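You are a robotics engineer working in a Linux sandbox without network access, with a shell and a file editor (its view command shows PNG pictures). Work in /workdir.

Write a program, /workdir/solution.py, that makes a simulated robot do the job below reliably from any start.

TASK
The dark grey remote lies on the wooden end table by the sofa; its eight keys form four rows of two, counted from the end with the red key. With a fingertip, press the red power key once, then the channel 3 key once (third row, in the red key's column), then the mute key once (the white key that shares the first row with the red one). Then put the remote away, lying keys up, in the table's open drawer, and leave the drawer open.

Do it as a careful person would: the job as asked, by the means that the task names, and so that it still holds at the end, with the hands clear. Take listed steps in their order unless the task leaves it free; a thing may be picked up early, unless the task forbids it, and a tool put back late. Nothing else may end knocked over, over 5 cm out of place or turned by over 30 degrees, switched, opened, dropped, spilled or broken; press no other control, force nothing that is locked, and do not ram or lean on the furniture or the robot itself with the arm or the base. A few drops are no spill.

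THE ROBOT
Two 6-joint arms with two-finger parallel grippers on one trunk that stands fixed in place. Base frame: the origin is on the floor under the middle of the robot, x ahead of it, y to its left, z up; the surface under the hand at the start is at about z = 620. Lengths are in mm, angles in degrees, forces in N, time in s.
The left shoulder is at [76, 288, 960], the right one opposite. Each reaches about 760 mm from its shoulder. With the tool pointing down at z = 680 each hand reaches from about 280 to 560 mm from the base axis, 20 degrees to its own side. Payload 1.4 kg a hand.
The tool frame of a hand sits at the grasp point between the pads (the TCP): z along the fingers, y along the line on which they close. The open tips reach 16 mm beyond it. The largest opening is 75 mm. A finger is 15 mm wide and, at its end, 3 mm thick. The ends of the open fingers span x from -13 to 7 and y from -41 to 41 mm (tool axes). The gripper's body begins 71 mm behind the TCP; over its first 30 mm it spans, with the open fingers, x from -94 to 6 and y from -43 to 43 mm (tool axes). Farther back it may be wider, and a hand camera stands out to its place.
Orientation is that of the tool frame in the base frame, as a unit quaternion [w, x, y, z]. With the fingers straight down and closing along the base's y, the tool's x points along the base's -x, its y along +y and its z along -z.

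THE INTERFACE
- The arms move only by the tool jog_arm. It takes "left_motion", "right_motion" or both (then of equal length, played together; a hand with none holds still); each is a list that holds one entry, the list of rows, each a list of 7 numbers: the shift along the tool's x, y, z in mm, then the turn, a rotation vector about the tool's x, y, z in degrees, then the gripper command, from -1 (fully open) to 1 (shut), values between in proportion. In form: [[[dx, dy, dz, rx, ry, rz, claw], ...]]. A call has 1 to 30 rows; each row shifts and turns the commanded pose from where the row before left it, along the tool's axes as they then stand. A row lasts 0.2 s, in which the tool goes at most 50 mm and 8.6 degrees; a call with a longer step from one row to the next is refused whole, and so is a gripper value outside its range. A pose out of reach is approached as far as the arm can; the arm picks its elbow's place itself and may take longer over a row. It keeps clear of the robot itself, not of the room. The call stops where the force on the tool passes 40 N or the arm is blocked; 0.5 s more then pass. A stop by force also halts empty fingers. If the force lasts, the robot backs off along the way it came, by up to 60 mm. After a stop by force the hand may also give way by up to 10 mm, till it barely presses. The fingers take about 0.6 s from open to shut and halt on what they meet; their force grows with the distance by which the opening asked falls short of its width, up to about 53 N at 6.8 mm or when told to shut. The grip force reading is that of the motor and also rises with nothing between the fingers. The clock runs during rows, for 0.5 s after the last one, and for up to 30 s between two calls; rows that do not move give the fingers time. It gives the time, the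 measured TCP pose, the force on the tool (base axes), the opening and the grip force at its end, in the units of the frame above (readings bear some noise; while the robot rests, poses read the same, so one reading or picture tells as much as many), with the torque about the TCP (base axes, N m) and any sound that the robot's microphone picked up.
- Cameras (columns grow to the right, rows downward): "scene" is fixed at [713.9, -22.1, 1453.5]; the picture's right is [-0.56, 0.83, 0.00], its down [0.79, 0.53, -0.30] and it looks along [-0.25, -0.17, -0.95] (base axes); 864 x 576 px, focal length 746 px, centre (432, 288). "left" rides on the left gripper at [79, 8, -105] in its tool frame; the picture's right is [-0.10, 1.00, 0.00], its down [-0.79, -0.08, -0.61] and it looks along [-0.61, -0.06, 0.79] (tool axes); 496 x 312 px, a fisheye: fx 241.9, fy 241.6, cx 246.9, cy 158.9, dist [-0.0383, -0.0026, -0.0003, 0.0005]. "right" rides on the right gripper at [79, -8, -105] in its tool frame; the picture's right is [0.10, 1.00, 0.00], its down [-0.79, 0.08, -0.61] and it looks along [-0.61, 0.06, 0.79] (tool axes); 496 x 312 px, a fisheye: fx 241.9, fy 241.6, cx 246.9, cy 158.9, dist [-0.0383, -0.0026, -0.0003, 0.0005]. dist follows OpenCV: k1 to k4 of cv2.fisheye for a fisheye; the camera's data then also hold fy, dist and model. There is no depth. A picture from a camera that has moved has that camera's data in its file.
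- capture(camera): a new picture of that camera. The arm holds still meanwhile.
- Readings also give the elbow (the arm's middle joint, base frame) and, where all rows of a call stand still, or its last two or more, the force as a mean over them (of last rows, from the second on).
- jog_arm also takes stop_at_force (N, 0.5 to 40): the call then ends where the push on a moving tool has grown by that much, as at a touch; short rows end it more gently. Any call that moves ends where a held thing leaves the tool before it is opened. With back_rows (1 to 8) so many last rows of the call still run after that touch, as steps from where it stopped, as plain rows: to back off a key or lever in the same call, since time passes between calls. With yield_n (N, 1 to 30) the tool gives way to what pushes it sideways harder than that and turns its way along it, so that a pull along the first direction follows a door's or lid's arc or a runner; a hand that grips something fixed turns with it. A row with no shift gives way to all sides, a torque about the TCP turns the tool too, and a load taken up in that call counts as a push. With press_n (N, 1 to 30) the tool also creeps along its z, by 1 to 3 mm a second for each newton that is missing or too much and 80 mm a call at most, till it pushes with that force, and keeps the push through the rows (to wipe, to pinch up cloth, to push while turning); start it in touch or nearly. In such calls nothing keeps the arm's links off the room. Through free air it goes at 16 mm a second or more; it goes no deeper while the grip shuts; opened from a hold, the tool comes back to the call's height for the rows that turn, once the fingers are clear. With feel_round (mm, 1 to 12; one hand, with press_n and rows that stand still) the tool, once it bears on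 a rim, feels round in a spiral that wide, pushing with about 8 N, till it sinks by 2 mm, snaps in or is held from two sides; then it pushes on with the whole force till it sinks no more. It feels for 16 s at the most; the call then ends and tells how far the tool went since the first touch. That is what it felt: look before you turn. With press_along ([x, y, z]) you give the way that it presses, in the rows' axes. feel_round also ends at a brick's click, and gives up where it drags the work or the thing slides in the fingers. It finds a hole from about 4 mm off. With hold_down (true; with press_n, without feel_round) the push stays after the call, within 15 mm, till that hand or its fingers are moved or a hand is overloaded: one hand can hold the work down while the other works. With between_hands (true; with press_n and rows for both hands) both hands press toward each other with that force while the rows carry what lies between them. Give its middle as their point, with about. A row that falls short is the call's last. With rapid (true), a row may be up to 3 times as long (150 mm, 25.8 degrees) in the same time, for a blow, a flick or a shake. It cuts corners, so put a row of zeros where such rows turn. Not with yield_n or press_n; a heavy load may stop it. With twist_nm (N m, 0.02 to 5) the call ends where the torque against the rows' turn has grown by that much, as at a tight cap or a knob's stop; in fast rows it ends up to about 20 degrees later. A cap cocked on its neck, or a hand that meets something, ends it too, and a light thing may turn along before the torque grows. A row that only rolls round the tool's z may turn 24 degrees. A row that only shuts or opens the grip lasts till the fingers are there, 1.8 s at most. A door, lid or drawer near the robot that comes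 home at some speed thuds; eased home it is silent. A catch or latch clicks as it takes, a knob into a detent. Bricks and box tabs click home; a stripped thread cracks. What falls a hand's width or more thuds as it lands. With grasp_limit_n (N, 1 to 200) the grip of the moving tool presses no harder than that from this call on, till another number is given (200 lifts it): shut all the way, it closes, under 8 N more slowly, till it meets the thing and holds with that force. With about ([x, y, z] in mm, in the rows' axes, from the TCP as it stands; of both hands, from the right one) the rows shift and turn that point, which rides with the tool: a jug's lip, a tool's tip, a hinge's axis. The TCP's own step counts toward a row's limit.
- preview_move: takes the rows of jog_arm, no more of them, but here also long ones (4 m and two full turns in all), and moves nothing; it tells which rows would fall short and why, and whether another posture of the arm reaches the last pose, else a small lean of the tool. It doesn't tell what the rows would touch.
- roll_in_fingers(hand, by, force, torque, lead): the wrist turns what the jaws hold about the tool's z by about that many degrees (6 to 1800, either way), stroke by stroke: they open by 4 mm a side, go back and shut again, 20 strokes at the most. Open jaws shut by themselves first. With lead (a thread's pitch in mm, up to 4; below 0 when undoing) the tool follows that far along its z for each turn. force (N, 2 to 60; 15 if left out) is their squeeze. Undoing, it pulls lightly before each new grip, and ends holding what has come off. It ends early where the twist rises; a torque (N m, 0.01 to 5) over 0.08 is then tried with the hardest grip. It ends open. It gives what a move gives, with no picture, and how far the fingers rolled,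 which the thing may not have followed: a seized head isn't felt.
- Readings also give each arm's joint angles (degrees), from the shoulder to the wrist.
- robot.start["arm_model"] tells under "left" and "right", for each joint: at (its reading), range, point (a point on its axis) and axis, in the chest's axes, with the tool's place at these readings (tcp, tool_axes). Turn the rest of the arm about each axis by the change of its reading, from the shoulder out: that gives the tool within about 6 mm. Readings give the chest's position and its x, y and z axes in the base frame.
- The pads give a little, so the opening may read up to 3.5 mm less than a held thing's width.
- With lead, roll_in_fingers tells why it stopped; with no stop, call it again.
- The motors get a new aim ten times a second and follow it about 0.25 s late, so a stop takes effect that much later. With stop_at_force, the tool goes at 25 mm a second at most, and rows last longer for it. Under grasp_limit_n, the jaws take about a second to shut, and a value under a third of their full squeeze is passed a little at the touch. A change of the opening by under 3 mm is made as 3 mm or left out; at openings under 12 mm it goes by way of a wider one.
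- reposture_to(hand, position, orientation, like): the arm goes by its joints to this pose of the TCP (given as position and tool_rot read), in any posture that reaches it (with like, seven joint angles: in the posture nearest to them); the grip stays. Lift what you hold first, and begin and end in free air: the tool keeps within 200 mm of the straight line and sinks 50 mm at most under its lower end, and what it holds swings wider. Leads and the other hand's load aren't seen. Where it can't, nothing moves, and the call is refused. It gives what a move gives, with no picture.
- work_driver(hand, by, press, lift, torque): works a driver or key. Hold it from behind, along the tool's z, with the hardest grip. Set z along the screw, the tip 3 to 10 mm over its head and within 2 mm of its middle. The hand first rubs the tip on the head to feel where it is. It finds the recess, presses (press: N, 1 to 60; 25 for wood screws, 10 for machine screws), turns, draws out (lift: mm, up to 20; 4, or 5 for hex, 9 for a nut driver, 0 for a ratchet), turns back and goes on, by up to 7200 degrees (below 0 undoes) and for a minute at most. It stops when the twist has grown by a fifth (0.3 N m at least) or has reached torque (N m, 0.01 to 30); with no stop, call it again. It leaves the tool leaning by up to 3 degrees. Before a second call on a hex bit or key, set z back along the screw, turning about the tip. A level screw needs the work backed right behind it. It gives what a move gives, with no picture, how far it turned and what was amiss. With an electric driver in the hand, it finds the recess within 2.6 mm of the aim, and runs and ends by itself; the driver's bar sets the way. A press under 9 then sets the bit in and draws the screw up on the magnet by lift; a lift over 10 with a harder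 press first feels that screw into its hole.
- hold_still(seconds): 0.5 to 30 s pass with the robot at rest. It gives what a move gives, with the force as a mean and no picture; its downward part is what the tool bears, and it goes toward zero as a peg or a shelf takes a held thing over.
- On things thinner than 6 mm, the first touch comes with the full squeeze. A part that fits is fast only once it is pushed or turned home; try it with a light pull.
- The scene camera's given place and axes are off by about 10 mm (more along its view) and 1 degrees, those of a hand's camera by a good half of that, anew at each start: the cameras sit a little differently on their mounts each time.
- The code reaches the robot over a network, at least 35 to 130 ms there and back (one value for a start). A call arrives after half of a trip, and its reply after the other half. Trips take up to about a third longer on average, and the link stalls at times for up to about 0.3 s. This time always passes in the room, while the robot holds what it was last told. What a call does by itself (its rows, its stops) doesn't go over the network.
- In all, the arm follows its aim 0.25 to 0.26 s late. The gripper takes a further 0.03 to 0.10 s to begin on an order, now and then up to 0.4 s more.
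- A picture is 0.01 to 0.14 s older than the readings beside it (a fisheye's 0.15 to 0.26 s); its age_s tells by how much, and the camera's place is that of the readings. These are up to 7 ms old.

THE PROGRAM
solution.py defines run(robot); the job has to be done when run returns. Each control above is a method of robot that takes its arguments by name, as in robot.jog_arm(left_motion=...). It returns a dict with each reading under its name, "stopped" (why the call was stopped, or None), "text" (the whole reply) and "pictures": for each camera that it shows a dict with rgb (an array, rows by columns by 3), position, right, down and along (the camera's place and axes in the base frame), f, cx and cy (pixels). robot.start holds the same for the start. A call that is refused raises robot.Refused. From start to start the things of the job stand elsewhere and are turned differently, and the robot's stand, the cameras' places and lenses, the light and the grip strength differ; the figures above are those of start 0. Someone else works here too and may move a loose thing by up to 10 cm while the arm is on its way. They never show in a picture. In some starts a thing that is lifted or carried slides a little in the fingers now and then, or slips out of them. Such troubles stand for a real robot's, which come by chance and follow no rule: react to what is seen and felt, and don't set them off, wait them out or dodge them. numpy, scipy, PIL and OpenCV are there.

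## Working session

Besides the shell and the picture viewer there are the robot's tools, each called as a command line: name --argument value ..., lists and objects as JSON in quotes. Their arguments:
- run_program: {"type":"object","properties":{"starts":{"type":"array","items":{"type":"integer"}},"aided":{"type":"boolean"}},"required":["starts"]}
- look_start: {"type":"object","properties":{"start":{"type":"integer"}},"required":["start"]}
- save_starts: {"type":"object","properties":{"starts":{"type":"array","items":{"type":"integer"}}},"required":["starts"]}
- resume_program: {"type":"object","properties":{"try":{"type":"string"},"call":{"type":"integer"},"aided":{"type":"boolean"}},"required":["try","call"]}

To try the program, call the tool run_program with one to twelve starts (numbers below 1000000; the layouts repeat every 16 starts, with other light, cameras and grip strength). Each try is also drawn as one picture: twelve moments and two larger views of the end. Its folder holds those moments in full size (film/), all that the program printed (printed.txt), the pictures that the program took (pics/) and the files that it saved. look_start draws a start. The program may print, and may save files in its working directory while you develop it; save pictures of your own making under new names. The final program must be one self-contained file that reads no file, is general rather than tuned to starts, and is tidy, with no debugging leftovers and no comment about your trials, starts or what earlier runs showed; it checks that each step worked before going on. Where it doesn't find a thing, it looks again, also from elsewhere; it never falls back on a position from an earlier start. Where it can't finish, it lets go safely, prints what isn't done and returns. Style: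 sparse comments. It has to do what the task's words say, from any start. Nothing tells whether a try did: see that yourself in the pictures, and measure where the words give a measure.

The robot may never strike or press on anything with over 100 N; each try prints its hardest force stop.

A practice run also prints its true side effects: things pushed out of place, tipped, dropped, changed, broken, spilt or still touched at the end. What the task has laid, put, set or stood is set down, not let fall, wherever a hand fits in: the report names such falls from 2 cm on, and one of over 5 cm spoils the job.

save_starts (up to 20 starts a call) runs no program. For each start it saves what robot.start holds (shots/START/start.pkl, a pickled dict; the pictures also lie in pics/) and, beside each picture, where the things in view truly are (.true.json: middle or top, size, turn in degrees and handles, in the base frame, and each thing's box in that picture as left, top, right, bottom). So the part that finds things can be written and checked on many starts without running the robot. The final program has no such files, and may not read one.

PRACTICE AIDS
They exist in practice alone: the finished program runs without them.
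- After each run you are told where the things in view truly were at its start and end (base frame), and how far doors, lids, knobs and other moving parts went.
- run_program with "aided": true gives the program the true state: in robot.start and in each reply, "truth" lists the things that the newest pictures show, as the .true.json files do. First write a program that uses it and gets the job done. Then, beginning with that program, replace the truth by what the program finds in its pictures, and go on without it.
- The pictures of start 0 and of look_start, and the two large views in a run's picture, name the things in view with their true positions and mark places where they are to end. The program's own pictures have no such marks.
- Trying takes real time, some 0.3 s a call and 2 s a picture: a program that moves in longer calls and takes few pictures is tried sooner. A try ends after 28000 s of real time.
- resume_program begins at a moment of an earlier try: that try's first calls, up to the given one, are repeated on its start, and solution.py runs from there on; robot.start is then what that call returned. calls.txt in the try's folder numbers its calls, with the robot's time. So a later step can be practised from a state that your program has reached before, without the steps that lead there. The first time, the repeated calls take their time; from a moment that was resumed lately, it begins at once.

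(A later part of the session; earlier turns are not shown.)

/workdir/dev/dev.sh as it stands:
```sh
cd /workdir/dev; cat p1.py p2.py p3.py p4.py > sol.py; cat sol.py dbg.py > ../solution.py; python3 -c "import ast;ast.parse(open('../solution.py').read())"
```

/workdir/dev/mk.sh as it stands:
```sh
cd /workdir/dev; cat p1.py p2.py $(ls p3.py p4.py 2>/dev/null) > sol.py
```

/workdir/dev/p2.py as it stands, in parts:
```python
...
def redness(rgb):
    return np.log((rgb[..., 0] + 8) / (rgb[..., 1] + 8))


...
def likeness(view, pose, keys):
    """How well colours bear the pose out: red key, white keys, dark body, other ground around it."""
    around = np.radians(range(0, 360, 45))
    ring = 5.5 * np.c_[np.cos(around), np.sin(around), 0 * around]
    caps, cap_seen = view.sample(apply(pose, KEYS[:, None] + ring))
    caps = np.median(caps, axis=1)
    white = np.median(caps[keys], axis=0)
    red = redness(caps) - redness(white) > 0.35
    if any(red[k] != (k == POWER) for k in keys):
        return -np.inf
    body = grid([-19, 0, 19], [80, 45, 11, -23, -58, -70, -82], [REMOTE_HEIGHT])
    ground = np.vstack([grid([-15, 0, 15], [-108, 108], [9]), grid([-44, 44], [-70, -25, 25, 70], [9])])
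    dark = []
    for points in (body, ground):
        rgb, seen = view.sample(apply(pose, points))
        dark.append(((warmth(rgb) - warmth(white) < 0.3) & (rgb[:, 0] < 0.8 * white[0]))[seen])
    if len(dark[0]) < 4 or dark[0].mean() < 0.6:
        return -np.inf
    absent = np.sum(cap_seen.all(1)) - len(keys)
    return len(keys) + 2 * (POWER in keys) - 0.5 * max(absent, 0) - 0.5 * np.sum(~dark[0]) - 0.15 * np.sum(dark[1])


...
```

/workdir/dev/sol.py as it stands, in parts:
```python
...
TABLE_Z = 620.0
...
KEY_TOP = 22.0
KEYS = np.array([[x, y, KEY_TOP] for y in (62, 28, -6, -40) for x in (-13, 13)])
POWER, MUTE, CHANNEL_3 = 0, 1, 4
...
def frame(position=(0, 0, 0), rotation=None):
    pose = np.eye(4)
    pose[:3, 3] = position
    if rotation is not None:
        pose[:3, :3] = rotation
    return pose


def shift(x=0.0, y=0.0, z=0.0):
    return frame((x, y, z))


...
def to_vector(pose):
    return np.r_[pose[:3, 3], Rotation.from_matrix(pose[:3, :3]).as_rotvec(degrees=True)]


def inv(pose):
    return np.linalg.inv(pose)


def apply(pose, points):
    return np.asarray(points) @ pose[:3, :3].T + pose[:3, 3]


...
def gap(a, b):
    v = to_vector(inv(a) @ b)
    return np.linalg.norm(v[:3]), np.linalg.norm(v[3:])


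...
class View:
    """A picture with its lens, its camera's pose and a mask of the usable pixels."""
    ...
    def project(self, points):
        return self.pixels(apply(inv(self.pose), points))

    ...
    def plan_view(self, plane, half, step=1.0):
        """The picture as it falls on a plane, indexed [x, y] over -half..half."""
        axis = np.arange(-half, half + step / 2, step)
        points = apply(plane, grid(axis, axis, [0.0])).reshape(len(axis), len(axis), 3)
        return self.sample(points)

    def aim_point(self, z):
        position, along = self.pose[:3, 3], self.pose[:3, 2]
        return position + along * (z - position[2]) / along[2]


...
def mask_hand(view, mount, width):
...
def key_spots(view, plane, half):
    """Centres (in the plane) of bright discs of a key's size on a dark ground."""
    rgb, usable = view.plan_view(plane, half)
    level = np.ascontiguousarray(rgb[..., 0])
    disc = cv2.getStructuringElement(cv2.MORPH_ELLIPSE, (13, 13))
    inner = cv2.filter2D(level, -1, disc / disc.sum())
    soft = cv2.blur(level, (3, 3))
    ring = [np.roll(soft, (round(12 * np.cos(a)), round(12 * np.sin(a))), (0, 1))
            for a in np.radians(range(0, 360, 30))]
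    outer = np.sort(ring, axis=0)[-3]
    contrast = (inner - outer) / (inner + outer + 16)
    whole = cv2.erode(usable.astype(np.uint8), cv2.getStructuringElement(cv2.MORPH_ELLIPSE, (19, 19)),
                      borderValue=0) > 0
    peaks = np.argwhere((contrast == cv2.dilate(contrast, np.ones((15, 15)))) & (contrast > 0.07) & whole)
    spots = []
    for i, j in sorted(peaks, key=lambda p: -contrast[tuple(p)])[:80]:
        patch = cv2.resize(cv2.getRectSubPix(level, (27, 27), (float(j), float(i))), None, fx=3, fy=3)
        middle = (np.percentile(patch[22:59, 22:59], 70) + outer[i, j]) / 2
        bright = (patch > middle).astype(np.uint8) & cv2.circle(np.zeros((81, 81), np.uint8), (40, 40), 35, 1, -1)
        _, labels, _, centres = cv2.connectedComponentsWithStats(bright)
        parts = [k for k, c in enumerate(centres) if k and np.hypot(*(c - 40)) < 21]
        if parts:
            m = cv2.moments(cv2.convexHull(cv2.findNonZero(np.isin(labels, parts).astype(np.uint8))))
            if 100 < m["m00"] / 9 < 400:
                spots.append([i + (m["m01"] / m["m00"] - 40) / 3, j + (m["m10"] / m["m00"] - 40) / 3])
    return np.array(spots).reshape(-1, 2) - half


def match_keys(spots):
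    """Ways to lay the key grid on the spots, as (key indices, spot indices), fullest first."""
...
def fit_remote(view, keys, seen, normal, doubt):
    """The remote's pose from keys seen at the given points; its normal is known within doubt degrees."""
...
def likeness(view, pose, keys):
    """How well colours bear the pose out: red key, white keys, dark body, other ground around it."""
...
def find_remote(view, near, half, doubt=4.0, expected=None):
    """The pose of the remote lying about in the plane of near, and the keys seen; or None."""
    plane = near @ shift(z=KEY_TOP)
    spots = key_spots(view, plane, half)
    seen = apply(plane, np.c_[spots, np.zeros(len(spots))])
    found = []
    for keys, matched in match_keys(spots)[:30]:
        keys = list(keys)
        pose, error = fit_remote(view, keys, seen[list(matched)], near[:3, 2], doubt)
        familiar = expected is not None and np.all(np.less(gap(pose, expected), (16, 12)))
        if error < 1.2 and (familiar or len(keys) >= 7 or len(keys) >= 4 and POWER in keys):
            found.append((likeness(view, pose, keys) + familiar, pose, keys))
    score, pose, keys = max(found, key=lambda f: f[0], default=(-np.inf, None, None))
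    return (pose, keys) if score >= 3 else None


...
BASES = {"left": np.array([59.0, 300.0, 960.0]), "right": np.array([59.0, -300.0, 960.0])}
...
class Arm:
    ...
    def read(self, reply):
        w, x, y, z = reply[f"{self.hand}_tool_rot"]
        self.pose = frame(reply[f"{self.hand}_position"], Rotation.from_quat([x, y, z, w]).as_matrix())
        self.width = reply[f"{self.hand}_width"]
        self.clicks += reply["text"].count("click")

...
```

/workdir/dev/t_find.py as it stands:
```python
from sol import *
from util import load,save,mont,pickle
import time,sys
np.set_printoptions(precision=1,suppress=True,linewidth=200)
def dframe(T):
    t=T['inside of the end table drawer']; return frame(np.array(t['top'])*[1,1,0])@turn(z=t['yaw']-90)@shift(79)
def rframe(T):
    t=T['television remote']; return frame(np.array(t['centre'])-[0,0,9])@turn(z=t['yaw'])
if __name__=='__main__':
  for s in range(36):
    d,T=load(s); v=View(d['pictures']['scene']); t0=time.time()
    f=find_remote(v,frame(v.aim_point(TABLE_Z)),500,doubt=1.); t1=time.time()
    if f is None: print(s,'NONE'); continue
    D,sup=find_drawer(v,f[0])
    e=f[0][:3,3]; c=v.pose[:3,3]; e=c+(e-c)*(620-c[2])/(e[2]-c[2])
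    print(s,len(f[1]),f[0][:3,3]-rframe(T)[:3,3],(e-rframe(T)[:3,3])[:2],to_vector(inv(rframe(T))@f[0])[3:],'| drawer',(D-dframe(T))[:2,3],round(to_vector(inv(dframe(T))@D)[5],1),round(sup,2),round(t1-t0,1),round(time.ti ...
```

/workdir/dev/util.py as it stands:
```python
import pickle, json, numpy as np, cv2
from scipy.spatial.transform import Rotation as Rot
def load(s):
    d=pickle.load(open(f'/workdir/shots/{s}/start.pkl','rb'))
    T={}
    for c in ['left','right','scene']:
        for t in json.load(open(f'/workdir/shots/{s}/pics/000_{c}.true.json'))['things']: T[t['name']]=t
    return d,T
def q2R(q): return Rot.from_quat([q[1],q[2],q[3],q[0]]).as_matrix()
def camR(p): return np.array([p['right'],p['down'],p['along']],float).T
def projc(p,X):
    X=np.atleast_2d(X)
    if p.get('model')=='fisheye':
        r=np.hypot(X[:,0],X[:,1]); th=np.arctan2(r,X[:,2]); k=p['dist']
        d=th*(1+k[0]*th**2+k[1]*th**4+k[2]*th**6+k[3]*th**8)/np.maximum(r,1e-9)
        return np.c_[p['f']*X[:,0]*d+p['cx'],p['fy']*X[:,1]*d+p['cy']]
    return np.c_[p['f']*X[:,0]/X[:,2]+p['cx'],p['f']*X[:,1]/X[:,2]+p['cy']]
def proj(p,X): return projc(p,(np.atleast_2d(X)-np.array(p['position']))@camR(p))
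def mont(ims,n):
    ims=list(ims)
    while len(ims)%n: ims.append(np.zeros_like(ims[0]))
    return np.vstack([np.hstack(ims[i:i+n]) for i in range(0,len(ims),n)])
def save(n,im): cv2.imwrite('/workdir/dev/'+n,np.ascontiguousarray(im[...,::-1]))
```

View /workdir/runs/006_start12/film.png

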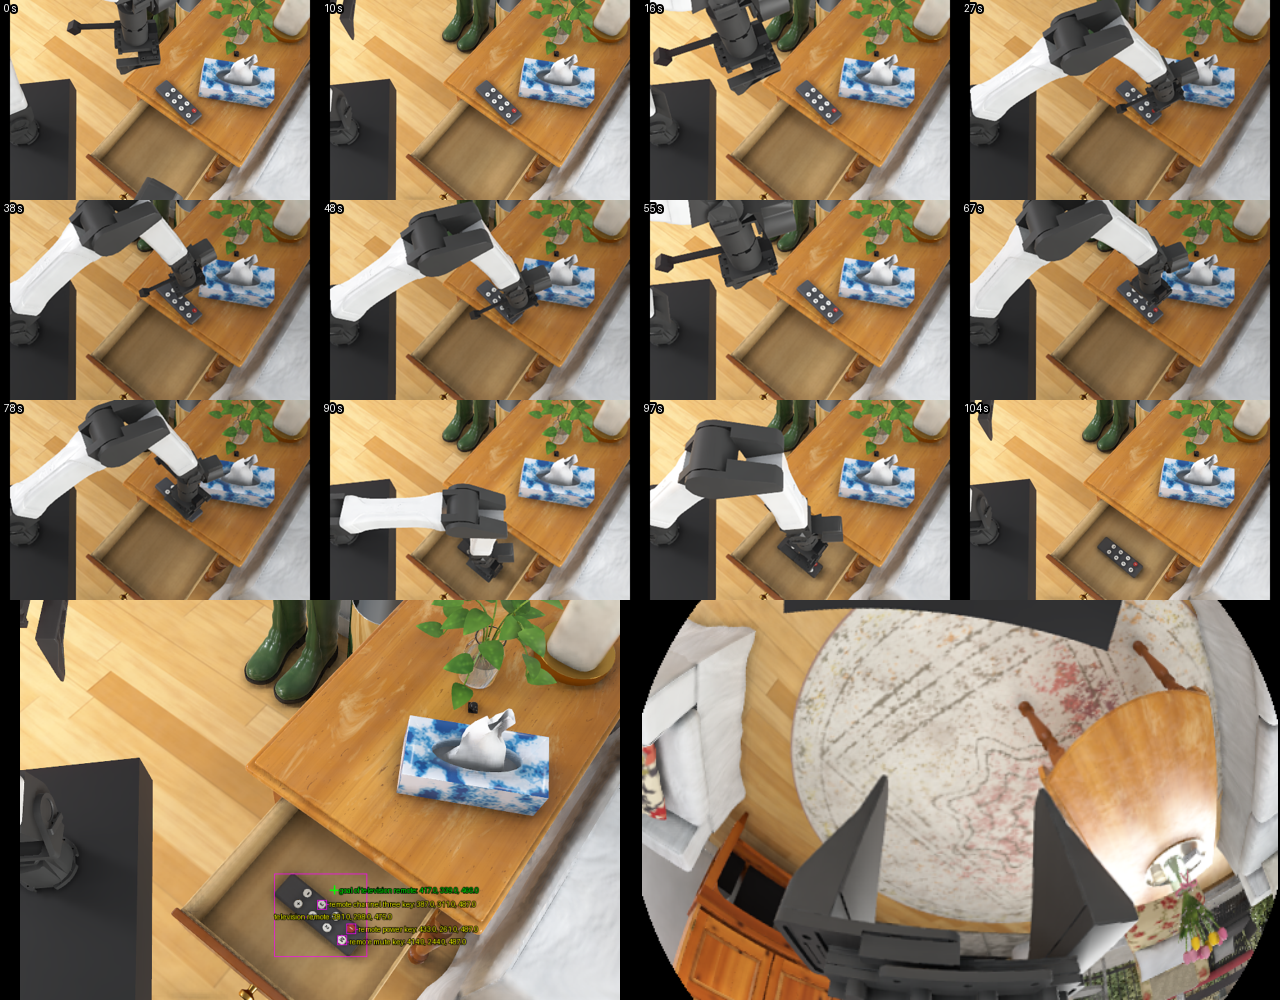

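```bash
cd /workdir/dev; cat > t_log.py <<'E'
from t_find import *
import glob
def getlog(run): return pickle.load(open(glob.glob(f'/workdir/runs/{run}*/log.pkl')[0],'rb'))
def hview(e):
    v=View(e['pic'],e['pose']@e['mount']); mask_hand(v,e['mount'],e['width']); return v
def draw(v,R,col=(0,255,0)):
    im=v.rgb.astype(np.uint8).copy()
    if R is not None:
        for p in v.project(apply(R,KEYS)): cv2.circle(im,(int(round(p[0])),int(round(p[1]))),1,col,-1)
    return im
if __name__=='__main__':
    L=getlog(sys.argv[1]); ims=[]
    for n in map(int,sys.argv[2:]):
        e=L[n-1]
        if e['cam']=='scene': ims.append(cv2.resize(np.asarray(e['pic']['rgb']),(496,312))); continue
        v=hview(e); ims.append(draw(v,e['remote']))
        plane=e['remote']@shift(z=KEY_TOP); sp=key_spots(v,plane,120); print(n,sp.round().tolist())
        for keys,m in match_keys(sp)[:4]:
            keys=list(keys); seen=apply(plane,np.c_[sp,np.zeros(len(sp))])[list(m)]
            pose,err=fit_remote(v,keys,seen,plane[:3,2],20.); print('   ',keys,round(err,2),np.array(gap(pose,e['remote'])),likeness(v,pose,keys))
    save('h.jpg',mont(ims,min(3,len(ims))))
E
python3 t_log.py 006 20 22 23 24 26 27
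```

```text
20 [[-13.0, -40.0], [13.0, -40.0], [-13.0, -6.0], [13.0, -6.0], [-13.0, 28.0], [13.0, 28.0], [13.0, 62.0], [-14.0, 62.0]]
    [np.int64(0), np.int64(1), np.int64(2), np.int64(3), np.int64(4), np.int64(5), np.int64(6), np.int64(7)] 0.13 [ 22.2 180. ] -inf
    [np.int64(0), np.int64(1), np.int64(2), np.int64(3), np.int64(4), np.int64(5), np.int64(6), np.int64(7)] 0.12 [0.3 0.5] 10.0
    [np.int64(0), np.int64(1), np.int64(2), np.int64(3), np.int64(4), np.int64(5)] 0.13 [ 55.6 180. ] -inf
    [np.int64(0), np.int64(1), np.int64(2), np.int64(3), np.int64(4), np.int64(5)] 0.05 [34.2  0.9] -inf
22 [[-12.0, -41.0], [14.0, -40.0], [14.0, -7.0], [-12.0, 27.0], [14.0, 28.0], [-108.0, 67.0], [-95.0, 33.0]]
    [np.int64(0), np.int64(1), np.int64(2), np.int64(4), np.int64(5)] 0.18 [ 21.4 179.9] -inf
    [np.int64(0), np.int64(1), np.int64(3), np.int64(4), np.int64(5)] 0.14 [34.7  0.6] -inf
    [np.int64(2), np.int64(3), np.int64(4), np.int64(6), np.int64(7)] 0.15 [ 12.7 179.9] 2.0
    [np.int64(2), np.int64(3), np.int64(5), np.int64(6), np.int64(7)] 0.16 [1.7 0.6] 2.5
23 [[-13.0, -40.0], [13.0, -40.0], [-93.0, 40.0], [-13.0, 28.0], [13.0, 28.0]]
    [np.int64(0), np.int64(1), np.int64(4), np.int64(5)] 0.12 [ 21.8 180. ] -inf
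    [np.int64(0), np.int64(1), np.int64(4), np.int64(5)] 0.09 [34.2  0.5] -inf
    [np.int64(2), np.int64(3), np.int64(6), np.int64(7)] 0.1 [ 12.3 180. ] 1.0
    [np.int64(2), np.int64(3), np.int64(6), np.int64(7)] 0.11 [0.4 0.5] 1.0
24 [[13.0, -40.0], [-13.0, -40.0], [108.0, -101.0], [96.0, -103.0], [13.0, 28.0], [-13.0, 28.0]]
    [np.int64(0), np.int64(1), np.int64(4), np.int64(5)] 0.1 [ 22.1 179.9] -inf
    [np.int64(0), np.int64(1), np.int64(4), np.int64(5)] 0.08 [33.9  0.3] -inf
    [np.int64(2), np.int64(3), np.int64(6), np.int64(7)] 0.08 [ 11.9 179.9] 0.5
    [np.int64(2), np.int64(3), np.int64(6), np.int64(7)] 0.09 [0.2 0.3] 0.5
26 [[13.0, -40.0], [-13.0, -40.0], [-13.0, 28.0], [13.0, 28.0]]
    [np.int64(0), np.int64(1), np.int64(4), np.int64(5)] 0.08 [ 21.9 180. ] -inf
    [np.int64(0), np.int64(1), np.int64(4), np.int64(5)] 0.06 [34.1  0.2] -inf
    [np.int64(2), np.int64(3), np.int64(6), np.int64(7)] 0.07 [ 12.1 180. ] 0.5
    [np.int64(2), np.int64(3), np.int64(6), np.int64(7)] 0.07 [0.1 0.2] 1.5
27 [[-13.0, -40.0], [13.0, -40.0], [13.0, -6.0], [-13.0, -6.0], [-13.0, 28.0], [13.0, 27.0], [12.0, 61.0], [-13.0, 62.0]]
    [np.int64(0), np.int64(1), np.int64(2), np.int64(3), np.int64(4), np.int64(5), np.int64(6), np.int64(7)] 0.18 [ 22.2 179.8] -inf
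    [np.int64(0), np.int64(1), np.int64(2), np.int64(3), np.int64(4), np.int64(5), np.int64(6), np.int64(7)] 0.16 [0.7 1. ] 10.0
    [np.int64(0), np.int64(1), np.int64(2), np.int64(3), np.int64(4), np.int64(5)] 0.17 [ 56.1 179.7] -inf
    [np.int64(0), np.int64(1), np.int64(2), np.int64(3), np.int64(4), np.int64(5)] 0.08 [34.2  0.6] -inf
```

View /workdir/dev/h.jpg

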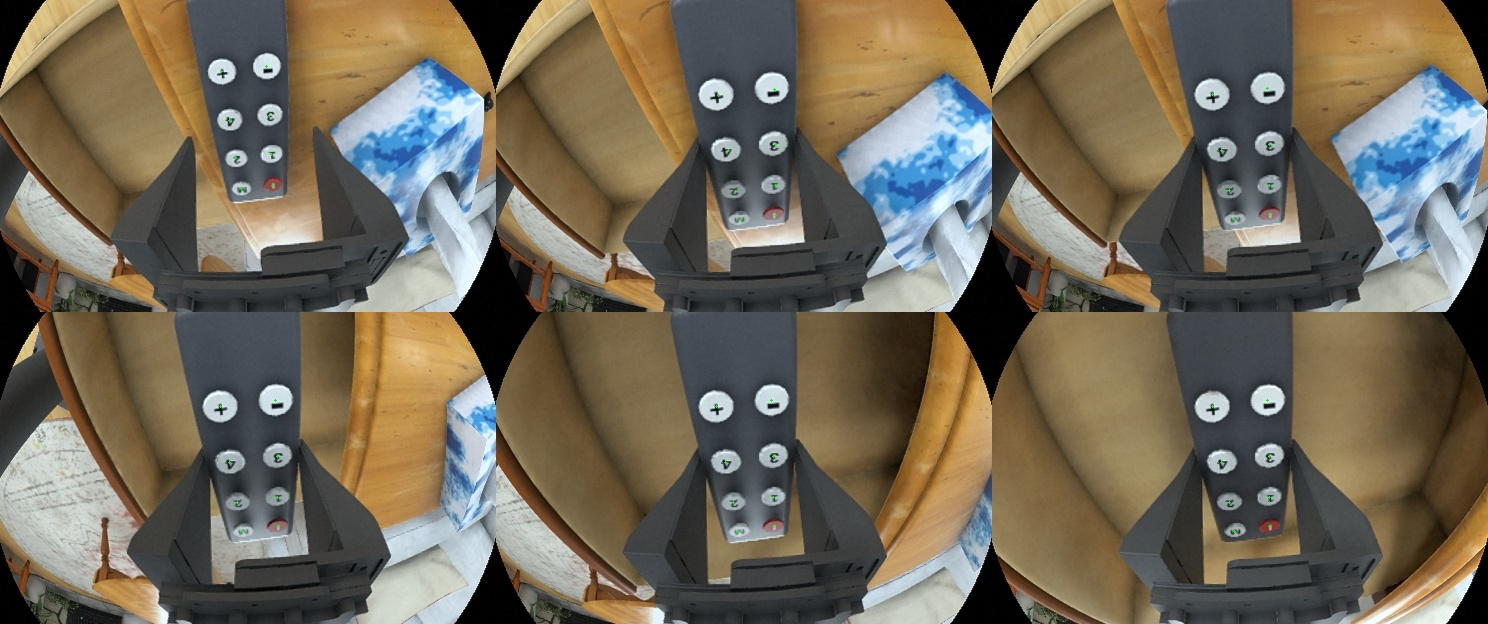

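```bash
cd /workdir/dev; cat > t_pv.py <<'E'
from t_log import *
L=getlog(sys.argv[1]); ims=[]
for n in map(int,sys.argv[2:]):
    e=L[n-1]; v=hview(e); plane=e['remote']@shift(z=KEY_TOP); rgb,us=v.plan_view(plane,100,1/3); im=rgb.astype(np.uint8).copy(); im[~us]//=2
    for x,y in key_spots(v,plane,100): cv2.circle(im,(int((y+100)*3),int((x+100)*3)),3,(0,255,0),-1)
    ims.append(im[170:430])
save('h.jpg',mont(ims,2))
E
python3 t_pv.py 006 8 12 22 23 26 27
```

```text
(no output)
```

View /workdir/dev/h.jpg

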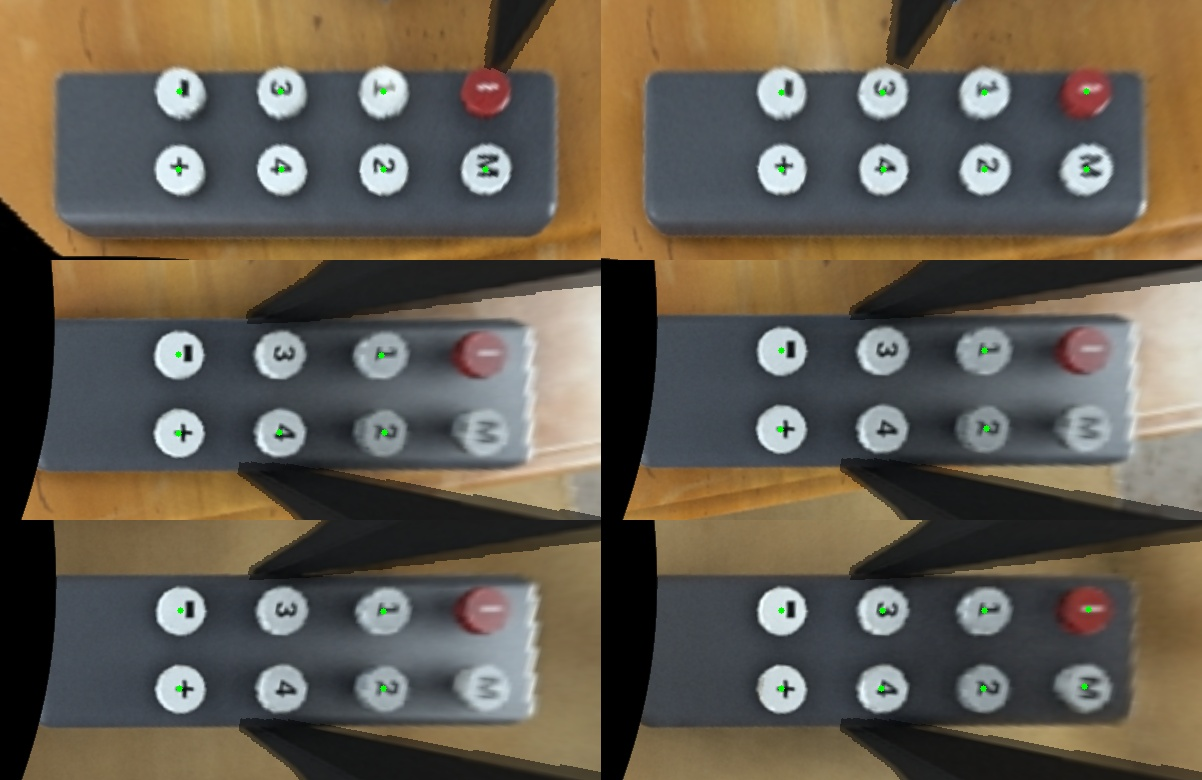

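```bash
cd /workdir/dev; cp sol.py sol_a.py; python3 - <<'E'
s=open('p2.py').read()
s=s.replace('''    level = np.ascontiguousarray(rgb[..., 0])
''','''    r, g, b = np.moveaxis(rgb, -1, 0)
    level = b + 2 * np.maximum(cv2.GaussianBlur(r - 2 * g + b, (0, 0), 1), 0)
''')
s=s.replace('''    peaks = np.argwhere((contrast == cv2.dilate(contrast, np.ones((15, 15)))) & (contrast > 0.07) & whole)
''','''    contrast *= whole
    peaks = np.argwhere((contrast == cv2.dilate(contrast, np.ones((15, 15)))) & (contrast > 0.05))
''')
s=s.replace('''"""Centres (in the plane) of bright discs of a key's size on a dark ground."""''','''"""Centres (in the plane) of white or red discs of a key's size."""''')
s=s.replace("likeness(view, pose, keys) + familiar","likeness(view, pose, keys) + 3 * familiar")
open('p2.py','w').write(s)
E
sh mk.sh; cat > t_cmp.py <<'E'
from t_log import *
import sol_a, sol
def ev(m,v,near,half,doubt,exp=None):
    f=m.find_remote(v,near,half,doubt,exp)
    if f is None: return 'none',None
    return len(f[1]),f[0]
for m in (sol_a,sol):
    o=[];zs=[]
    for s in range(36):
        d,T=load(s); v=View(d['pictures']['scene']); n,P=ev(m,v,frame(v.aim_point(TABLE_Z)),500,1.); o.append(n)
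        if P is not None: zs.append(to_vector(inv(rframe(T))@P)[[2,5]])
    print(o,np.mean(zs,0),np.std(zs,0))
    o=[]
    for s in range(36):
        d,T=load(s)
        for h in BASES:
            v=View(d['pictures'][h]); uv=v.project(apply(rframe(T),KEYS))
            if (uv>20).all() and (uv<[476,200]).all(): o.append(ev(m,v,rframe(T),150,4.)[0])
    print(o)
    o=[];zs=[]
    for e in getlog('006'):
        if e['cam']!='scene' and e['remote'] is not None:
            n,P=ev(m,hview(e),e['remote'],120,3.,e['remote']); o.append(n); zs.append(round(P[2,3],1) if P is not None else 0)
    print(o); print(np.array(zs))
E
python3 t_cmp.py; python3 t_pv.py 006 8 12 22 23 26 27
```

```text
[8, 8, 8, 8, 8, 8, 8, 8, 8, 8, 8, 8, 8, 8, 8, 8, 8, 8, 8, 8, 8, 8, 8, 8, 8, 8, 8, 8, 8, 8, 8, 8, 8, 8, 8, 8] [2.  0.2] [10.9  0.6]
['none', 8, 6, 8, 'none', 8, 7, 'none', 8, 8, 8, 8, 8, 8, 8, 'none', 8, 8, 8, 'none', 8, 'none', 'none', 5, 8, 8, 7, 'none', 8, 8, 8, 8, 8, 7, 8, 8, 'none', 'none', 8, 8, 8, 'none', 8, 7, 'none', 8]
[8, 8, 8, 8, 7, 7, 7, 7, 8, 7, 8, 7, 8, 6, 5, 8, 8, 8, 6, 5, 'none', 'none', 'none', 'none', 8, 8]
[613.2 613.6 616.3 616.  615.9 616.  616.2 615.4 616.9 617.2 616.8 616.9 615.3 615.3 615.2 615.7 615.8 615.6 616.2 616.2   0.    0.    0.    0.  490.8 462.2]
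[8, 8, 8, 8, 8, 8, 8, 8, 8, 8, 8, 8, 8, 8, 8, 8, 8, 8, 8, 8, 8, 8, 8, 8, 8, 8, 8, 8, 8, 8, 8, 8, 8, 8, 8, 8] [1.8 0.2] [11.   0.6]
['none', 8, 6, 8, 8, 8, 8, 'none', 8, 8, 8, 8, 8, 8, 8, 8, 8, 8, 8, 'none', 8, 4, 'none', 8, 8, 8, 8, 'none', 8, 8, 8, 8, 8, 7, 8, 8, 8, 'none', 8, 8, 8, 'none', 8, 8, 'none', 8]
[8, 8, 8, 8, 8, 8, 8, 7, 8, 7, 8, 7, 8, 8, 6, 8, 8, 8, 7, 7, 7, 'none', 'none', 7, 8, 8]
[613.1 613.5 616.3 616.  615.9 616.1 616.3 615.5 616.8 617.  616.7 616.8 615.3 614.8 615.  615.8 615.8 615.7 616.2 616.2 638.8   0.    0.  554.7 490.7 462.6]
```

```bash
cd /workdir/dev; python3 - <<'E'
s=open('p2.py').read()
s=s.replace('''    red = redness(caps) - redness(white) > 0.35
    if any(red[k] != (k == POWER) for k in keys):
''','''    red = redness(caps) - redness(white)
    if any(red[k] < 0.12 if k == POWER else red[k] > 0.25 for k in keys):
''')
open('p2.py','w').write(s)
E
sh mk.sh; python3 t_cmp.py | tail -4; python3 t_log.py 006 24 25 | cut -c1-200 | sed 's/np.int64//g'
```

```text
[8, 8, 8, 8, 8, 8, 8, 8, 8, 8, 8, 8, 8, 8, 8, 8, 8, 8, 8, 8, 8, 8, 8, 8, 8, 8, 8, 8, 8, 8, 8, 8, 8, 8, 8, 8] [1.8 0.2] [11.   0.6]
['none', 8, 6, 8, 8, 8, 8, 'none', 8, 8, 8, 8, 8, 8, 8, 8, 8, 8, 8, 'none', 8, 4, 'none', 8, 8, 8, 8, 'none', 8, 8, 8, 8, 8, 7, 8, 8, 8, 'none', 8, 8, 8, 'none', 8, 8, 'none', 8]
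[8, 8, 8, 8, 8, 8, 8, 7, 8, 7, 8, 7, 8, 8, 6, 8, 8, 8, 7, 7, 7, 7, 7, 7, 8, 8]
[613.1 613.5 616.3 616.  615.9 616.1 616.3 615.5 616.8 617.  616.7 616.8 615.3 614.8 615.  615.8 615.8 615.7 616.2 616.2 638.8 652.3 653.2 554.7 490.7 462.6]
24 [[-13.0, -40.0], [13.0, -40.0], [13.0, -6.0], [-13.0, -6.0], [101.0, -102.0], [-13.0, 28.0], [13.0, 28.0], [77.0, -89.0], [-90.0, -66.0], [-61.0, -10.0], [-13.0, 62.0], [-16.0, 104.0], [-60.0, -57.
    [(0), (1), (2), (3), (4), (5), (7)] 0.14 [ 22.3 179.9] -inf
    [(0), (2), (3), (4), (5), (6), (7)] 0.13 [0.5 0.4] 7.0
    [(0), (1), (2), (3), (4), (5)] 0.12 [33.7  0.4] -inf
    [(2), (3), (4), (5), (6), (7)] 0.13 [ 11.7 179.9] 3.5
25 [[13.0, -40.0], [-13.0, -40.0], [13.0, -6.0], [-13.0, -6.0], [102.0, -102.0], [-13.0, 28.0], [13.0, 28.0], [78.0, -95.0], [-87.0, -66.0], [-13.0, 104.0], [-13.0, 63.0], [80.0, -76.0], [-30.0, -32.0
    [(0), (1), (2), (3), (4), (5), (7)] 0.14 [ 22.5 179.9] -inf
    [(0), (2), (3), (4), (5), (6), (7)] 0.13 [0.7 0.7] 7.0
    [(0), (1), (2), (3), (4), (5)] 0.1 [33.6  0.8] -inf
    [(2), (3), (4), (5), (6), (7)] 0.11 [ 11.6 179.8] 3.5
```

```bash
cd /workdir/dev; sh dev.sh
```

```text
(no output)
```

run_program --starts '[0,1,2,3,4,5]' --aided true

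```text
start 0: the program ran to its end; ended at 246 s after 148 calls; force stops 0; side effects: none; picture: runs/007_start0/film.png
truly, at the start (base frame, mm): remote power key middle [612.0, -200.0, 641.0], slid to -0.0 (shut 0.0, open 2.0); remote channel three key middle [660.0, -153.0, 641.0], slid to -0.0 (shut 0.0, open 2.0); remote mute key middle [593.0, -182.0, 641.0], slid to -0.0 (shut 0.0, open 2.0); television remote middle [647.0, -148.0, 629.0], turned 134.0 degrees; inside of the end table drawer top [410.0, -134.0, 466.0], turned -135.0 degrees; paper tissue middle [544.0, -382.0, 736.0], turned -108.0 degrees; tissue box middle [544.0, -382.0, 655.0], turned -108.0 degrees; remote channel two key middle [618.0, -158.0, 641.0], slid to -0.0 (shut 0.0, open 2.0); remote channel one key middle [636.0, -177.0, 641.0], slid to -0.0 (shut 0.0, open 2.0); rooted pothos cutting middle [756.0, -452.0, 727.0], turned 135.0 degrees; remote channel four key middle [642.0, -134.0, 641.0], slid to -0.0 (shut 0.0, open 2.0); cutting jar middle [757.0, -453.0, 673.0], turned 135.0 degrees; remote next key middle [667.0, -111.0, 641.0], slid to -0.0 (shut 0.0, open 2.0); remote back key middle [685.0, -129.0, 641.0], slid to -0.0 (shut 0.0, open 2.0); end table drawer middle [368.0, -92.0, 501.0], slid to 310.0 (shut 0.0, open 315.0)
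truly, at the end (base frame, mm): remote power key middle [626.0, -197.0, 641.0], slid to -0.0 (shut 0.0, open 2.0); remote channel three key middle [674.0, -149.0, 641.0], slid to -0.0 (shut 0.0, open 2.0); remote mute key middle [608.0, -179.0, 641.0], slid to -0.0 (shut 0.0, open 2.0); television remote middle [661.0, -144.0, 629.0], turned 135.0 degrees; inside of the end table drawer top [410.0, -134.0, 466.0], turned -135.0 degrees
truly, parts that move: remote power key slides from 0 (shut) to 2 (open) mm: -0 at the start, -0 to 2 on the way, -0 at the end; remote channel three key slides from 0 (shut) to 2 (open) mm: -0 at the start, -0 to 1.5 on the way, -0 at the end; remote mute key slides from 0 (shut) to 2 (open) mm: -0 at the start, -0 to 1.6 on the way, -0 at the end; remote channel two key slides from 0 (shut) to 2 (open) mm: -0 at the start, -0 to -0 on the way, -0 at the end; remote channel one key slides from 0 (shut) to 2 (open) mm: -0 at the start, -0 to -0 on the way, -0 at the end; remote channel four key slides from 0 (shut) to 2 (open) mm: -0 at the start, -0 to -0 on the way, -0 at the end; remote next key slides from 0 (shut) to 2 (open) mm: -0 at the start, -0 to -0 on the way, -0 at the end; remote back key slides from 0 (shut) to 2 (open) mm: -0 at the start, -0 to -0 on the way, -0 at the end
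Done: press the power key
Done: press the channel 3 key
Done: press the mute key
Not done (it failed six times): lay the remote keys up in the drawer

start 1: the program ran to its end; ended at 116 s after 84 calls; force stops 0; side effects: none; picture: runs/007_start1/film.png
truly, at the start (base frame, mm): remote power key middle [535.0, 113.0, 641.0], slid to -0.0 (shut 0.0, open 2.0); remote channel three key middle [490.0, 164.0, 641.0], slid to -0.0 (shut 0.0, open 2.0); remote mute key middle [516.0, 96.0, 641.0], slid to -0.0 (shut 0.0, open 2.0); television remote middle [484.0, 151.0, 629.0], turned -138.0 degrees; inside of the end table drawer top [417.0, 57.0, 466.0], turned -45.0 degrees; remote back key middle [467.0, 189.0, 641.0], slid to -0.0 (shut 0.0, open 2.0); remote next key middle [448.0, 172.0, 641.0], slid to -0.0 (shut 0.0, open 2.0); remote channel four key middle [471.0, 146.0, 641.0], slid to -0.0 (shut 0.0, open 2.0); remote channel one key middle [513.0, 138.0, 641.0], slid to -0.0 (shut 0.0, open 2.0); remote channel two key middle [493.0, 121.0, 641.0], slid to -0.0 (shut 0.0, open 2.0); paper tissue middle [665.0, 191.0, 736.0], turned -18.0 degrees; tissue box middle [665.0, 191.0, 655.0], turned -18.0 degrees; rooted pothos cutting middle [735.0, 403.0, 727.0], turned -135.0 degrees; jet brooch middle [711.0, 328.0, 628.0], turned -105.0 degrees; end table drawer middle [375.0, 14.0, 501.0], slid to 310.0 (shut 0.0, open 315.0); cutting jar middle [735.0, 403.0, 673.0], turned -135.0 degrees
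truly, at the end (base frame, mm): remote power key middle [419.0, -60.0, 487.0], slid to -0.0 (shut 0.0, open 2.0); remote channel three key middle [385.0, -1.0, 487.0], slid to -0.0 (shut 0.0, open 2.0); remote mute key middle [397.0, -73.0, 487.0], slid to -0.0 (shut 0.0, open 2.0); television remote middle [377.0, -13.0, 475.0], turned -150.0 degrees; inside of the end table drawer top [417.0, 57.0, 466.0], turned -45.0 degrees
truly, parts that move: remote power key slides from 0 (shut) to 2 (open) mm: -0 at the start, -0 to 1.8 on the way, -0 at the end; remote channel three key slides from 0 (shut) to 2 (open) mm: -0 at the start, -0 to 2 on the way, -0 at the end; remote mute key slides from 0 (shut) to 2 (open) mm: -0 at the start, -0 to 2 on the way, -0 at the end; remote back key slides from 0 (shut) to 2 (open) mm: -0 at the start, -0 to -0 on the way, -0 at the end; remote next key slides from 0 (shut) to 2 (open) mm: -0 at the start, -0 to -0 on the way, -0 at the end; remote channel four key slides from 0 (shut) to 2 (open) mm: -0 at the start, -0 to -0 on the way, -0 at the end; remote channel one key slides from 0 (shut) to 2 (open) mm: -0 at the start, -0 to -0 on the way, -0 at the end; remote channel two key slides from 0 (shut) to 2 (open) mm: -0 at the start, -0 to -0 on the way, -0 at the end
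Done: press the power key
Done: press the channel 3 key
Done: press the mute key
Done: lay the remote keys up in the drawer

start 2: the program ran to its end; ended at 188 s after 137 calls; force stops 0; side effects: none; picture: runs/007_start2/film.png
truly, at the start (base frame, mm): remote power key middle [686.0, 158.0, 641.0], slid to -0.0 (shut 0.0, open 2.0); remote channel three key middle [620.0, 171.0, 641.0], slid to -0.0 (shut 0.0, open 2.0); remote mute key middle [681.0, 132.0, 641.0], slid to -0.0 (shut 0.0, open 2.0); television remote middle [623.0, 157.0, 629.0], turned -101.0 degrees; inside of the end table drawer top [435.0, 45.0, 466.0], turned -90.0 degrees; remote back key middle [586.0, 177.0, 641.0], slid to -0.0 (shut 0.0, open 2.0); remote next key middle [581.0, 152.0, 641.0], slid to -0.0 (shut 0.0, open 2.0); remote channel four key middle [615.0, 145.0, 641.0], slid to -0.0 (shut 0.0, open 2.0); remote channel one key middle [653.0, 164.0, 641.0], slid to -0.0 (shut 0.0, open 2.0); remote channel two key middle [648.0, 139.0, 641.0], slid to -0.0 (shut 0.0, open 2.0); paper tissue middle [705.0, -35.0, 736.0], turned -63.0 degrees; tissue box middle [705.0, -35.0, 655.0], turned -63.0 degrees; end table drawer middle [375.0, 45.0, 501.0], slid to 310.0 (shut 0.0, open 315.0)
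truly, at the end (base frame, mm): remote power key middle [414.0, -39.0, 487.0], slid to -0.0 (shut 0.0, open 2.0); remote channel three key middle [379.0, 19.0, 487.0], slid to -0.0 (shut 0.0, open 2.0); remote mute key middle [392.0, -53.0, 487.0], slid to -0.0 (shut 0.0, open 2.0); television remote middle [371.0, 7.0, 475.0], turned -149.0 degrees; inside of the end table drawer top [435.0, 45.0, 466.0], turned -90.0 degrees
truly, parts that move: remote power key slides from 0 (shut) to 2 (open) mm: -0 at the start, -0 to 0.9 on the way, -0 at the end; remote channel three key slides from 0 (shut) to 2 (open) mm: -0 at the start, -0 to 1.4 on the way, -0 at the end; remote mute key slides from 0 (shut) to 2 (open) mm: -0 at the start, -0 to 0.3 on the way, -0 at the end; remote back key slides from 0 (shut) to 2 (open) mm: -0 at the start, -0 to -0 on the way, -0 at the end; remote next key slides from 0 (shut) to 2 (open) mm: -0 at the start, -0 to -0 on the way, -0 at the end; remote channel four key slides from 0 (shut) to 2 (open) mm: -0 at the start, -0 to -0 on the way, -0 at the end; remote channel one key slides from 0 (shut) to 2 (open) mm: -0 at the start, -0 to -0 on the way, -0 at the end; remote channel two key slides from 0 (shut) to 2 (open) mm: -0 at the start, -0 to -0 on the way, -0 at the end
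Done: press the power key
Done: press the channel 3 key
Done: press the mute key
Done: lay the remote keys up in the drawer

start 3: the program ran to its end; ended at 65 s after 46 calls; force stops 0; side effects: none; picture: runs/007_start3/film.png
truly, at the start (base frame, mm): remote power key middle [569.0, -90.0, 641.0], slid to -0.0 (shut 0.0, open 2.0); remote channel three key middle [598.0, -152.0, 641.0], slid to -0.0 (shut 0.0, open 2.0); remote mute key middle [593.0, -79.0, 641.0], slid to -0.0 (shut 0.0, open 2.0); television remote middle [607.0, -141.0, 629.0], turned 25.0 degrees; inside of the end table drawer top [410.0, -134.0, 466.0], turned -135.0 degrees; paper tissue middle [544.0, -382.0, 736.0], turned -108.0 degrees; tissue box middle [544.0, -382.0, 655.0], turned -108.0 degrees; remote back key middle [613.0, -182.0, 641.0], slid to -0.0 (shut 0.0, open 2.0); remote channel one key middle [584.0, -121.0, 641.0], slid to -0.0 (shut 0.0, open 2.0); remote channel four key middle [622.0, -141.0, 641.0], slid to -0.0 (shut 0.0, open 2.0); remote next key middle [636.0, -171.0, 641.0], slid to -0.0 (shut 0.0, open 2.0); remote channel two key middle [607.0, -110.0, 641.0], slid to -0.0 (shut 0.0, open 2.0); end table drawer middle [368.0, -92.0, 501.0], slid to 310.0 (shut 0.0, open 315.0); rooted pothos cutting middle [756.0, -452.0, 727.0], turned 135.0 degrees
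truly, at the end (base frame, mm): remote power key middle [577.0, -86.0, 641.0], slid to -0.0 (shut 0.0, open 2.0); remote channel three key middle [604.0, -149.0, 641.0], slid to -0.0 (shut 0.0, open 2.0); remote mute key middle [601.0, -76.0, 641.0], slid to -0.0 (shut 0.0, open 2.0); television remote middle [613.0, -139.0, 629.0], turned 23.0 degrees; inside of the end table drawer top [410.0, -134.0, 466.0], turned -135.0 degrees
truly, parts that move: remote power key slides from 0 (shut) to 2 (open) mm: -0 at the start, -0 to 1.2 on the way, -0 at the end; remote channel three key slides from 0 (shut) to 2 (open) mm: -0 at the start, -0 to 2 on the way, -0 at the end; remote mute key slides from 0 (shut) to 2 (open) mm: -0 at the start, -0 to 2 on the way, -0 at the end; remote back key slides from 0 (shut) to 2 (open) mm: -0 at the start, -0 to -0 on the way, -0 at the end; remote channel one key slides from 0 (shut) to 2 (open) mm: -0 at the start, -0 to -0 on the way, -0 at the end; remote channel four key slides from 0 (shut) to 2 (open) mm: -0 at the start, -0 to -0 on the way, -0 at the end; remote next key slides from 0 (shut) to 2 (open) mm: -0 at the start, -0 to -0 on the way, -0 at the end; remote channel two key slides from 0 (shut) to 2 (open) mm: -0 at the start, -0 to -0 on the way, -0 at the end
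Done: press the power key
Done: press the channel 3 key
Done: press the mute key
Not done (no hand can bring the remote to the drawer): lay the remote keys up in the drawer

start 4: the program ran to its end; ended at 117 s after 84 calls; force stops 0; side effects: none; picture: runs/007_start4/film.png
truly, at the start (base frame, mm): remote power key middle [508.0, 309.0, 641.0], slid to -0.0 (shut 0.0, open 2.0); remote channel three key middle [500.0, 376.0, 641.0], slid to -0.0 (shut 0.0, open 2.0); remote mute key middle [483.0, 306.0, 641.0], slid to -0.0 (shut 0.0, open 2.0); television remote middle [488.0, 369.0, 629.0], turned -173.0 degrees; inside of the end table drawer top [385.0, 295.0, 466.0], turned -90.0 degrees; remote channel four key middle [475.0, 373.0, 641.0], slid to -0.0 (shut 0.0, open 2.0); remote channel two key middle [479.0, 339.0, 641.0], slid to -0.0 (shut 0.0, open 2.0); remote next key middle [471.0, 407.0, 641.0], slid to -0.0 (shut 0.0, open 2.0); remote channel one key middle [504.0, 343.0, 641.0], slid to -0.0 (shut 0.0, open 2.0); remote back key middle [496.0, 410.0, 641.0], slid to -0.0 (shut 0.0, open 2.0); end table drawer middle [325.0, 295.0, 501.0], slid to 310.0 (shut 0.0, open 315.0); paper tissue middle [655.0, 215.0, 736.0], turned -63.0 degrees; tissue box middle [655.0, 215.0, 655.0], turned -63.0 degrees
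truly, at the end (base frame, mm): remote power key middle [337.0, 238.0, 487.0], slid to -0.0 (shut 0.0, open 2.0); remote channel three key middle [322.0, 305.0, 487.0], slid to -0.0 (shut 0.0, open 2.0); remote mute key middle [312.0, 233.0, 487.0], slid to -0.0 (shut 0.0, open 2.0); television remote middle [311.0, 296.0, 475.0], turned -167.0 degrees; inside of the end table drawer top [386.0, 295.0, 466.0], turned -90.0 degrees
truly, parts that move: remote power key slides from 0 (shut) to 2 (open) mm: -0 at the start, -0 to 2 on the way, -0 at the end; remote channel three key slides from 0 (shut) to 2 (open) mm: -0 at the start, -0 to 2 on the way, -0 at the end; remote mute key slides from 0 (shut) to 2 (open) mm: -0 at the start, -0 to 2 on the way, -0 at the end; remote channel four key slides from 0 (shut) to 2 (open) mm: -0 at the start, -0 to -0 on the way, -0 at the end; remote channel two key slides from 0 (shut) to 2 (open) mm: -0 at the start, -0 to -0 on the way, -0 at the end; remote next key slides from 0 (shut) to 2 (open) mm: -0 at the start, -0 to -0 on the way, -0 at the end; remote channel one key slides from 0 (shut) to 2 (open) mm: -0 at the start, -0 to -0 on the way, -0 at the end; remote back key slides from 0 (shut) to 2 (open) mm: -0 at the start, -0 to -0 on the way, -0 at the end
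Done: press the power key
Done: press the channel 3 key
Done: press the mute key
Done: lay the remote keys up in the drawer

start 5: the program ran to its end; ended at 135 s after 96 calls; force stops 0; side effects: none; picture: runs/007_start5/film.png
truly, at the start (base frame, mm): remote power key middle [324.0, 455.0, 641.0], slid to -0.0 (shut 0.0, open 2.0); remote channel three key middle [386.0, 483.0, 641.0], slid to -0.0 (shut 0.0, open 2.0); remote mute key middle [313.0, 479.0, 641.0], slid to -0.0 (shut 0.0, open 2.0); television remote middle [375.0, 492.0, 629.0], turned 114.0 degrees; inside of the end table drawer top [417.0, 269.0, 466.0], turned -45.0 degrees; remote channel one key middle [355.0, 469.0, 641.0], slid to -0.0 (shut 0.0, open 2.0); remote channel two key middle [344.0, 493.0, 641.0], slid to -0.0 (shut 0.0, open 2.0); remote channel four key middle [375.0, 506.0, 641.0], slid to -0.0 (shut 0.0, open 2.0); remote back key middle [417.0, 497.0, 641.0], slid to -0.0 (shut 0.0, open 2.0); remote next key middle [406.0, 520.0, 641.0], slid to -0.0 (shut 0.0, open 2.0); end table drawer middle [375.0, 226.0, 501.0], slid to 310.0 (shut 0.0, open 315.0); paper tissue middle [665.0, 403.0, 736.0], turned -18.0 degrees
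truly, at the end (base frame, mm): remote power key middle [313.0, 233.0, 487.0], slid to -0.0 (shut 0.0, open 2.0); remote channel three key middle [377.0, 212.0, 487.0], slid to -0.0 (shut 0.0, open 2.0); remote mute key middle [321.0, 258.0, 487.0], slid to -0.0 (shut 0.0, open 2.0); television remote middle [376.0, 227.0, 475.0], turned 72.0 degrees; inside of the end table drawer top [417.0, 269.0, 466.0], turned -45.0 degrees
truly, parts that move: remote power key slides from 0 (shut) to 2 (open) mm: -0 at the start, -0 to 2 on the way, -0 at the end; remote channel three key slides from 0 (shut) to 2 (open) mm: -0 at the start, -0 to 2 on the way, -0 at the end; remote mute key slides from 0 (shut) to 2 (open) mm: -0 at the start, -0 to 2 on the way, -0 at the end; remote channel one key slides from 0 (shut) to 2 (open) mm: -0 at the start, -0 to -0 on the way, -0 at the end; remote channel two key slides from 0 (shut) to 2 (open) mm: -0 at the start, -0 to -0 on the way, -0 at the end; remote channel four key slides from 0 (shut) to 2 (open) mm: -0 at the start, -0 to -0 on the way, -0 at the end; remote back key slides from 0 (shut) to 2 (open) mm: -0 at the start, -0 to -0 on the way, -0 at the end; remote next key slides from 0 (shut) to 2 (open) mm: -0 at the start, -0 to -0 on the way, -0 at the end
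Done: press the power key
Done: press the channel 3 key
Done: press the mute key
Done: lay the remote keys up in the drawer
```

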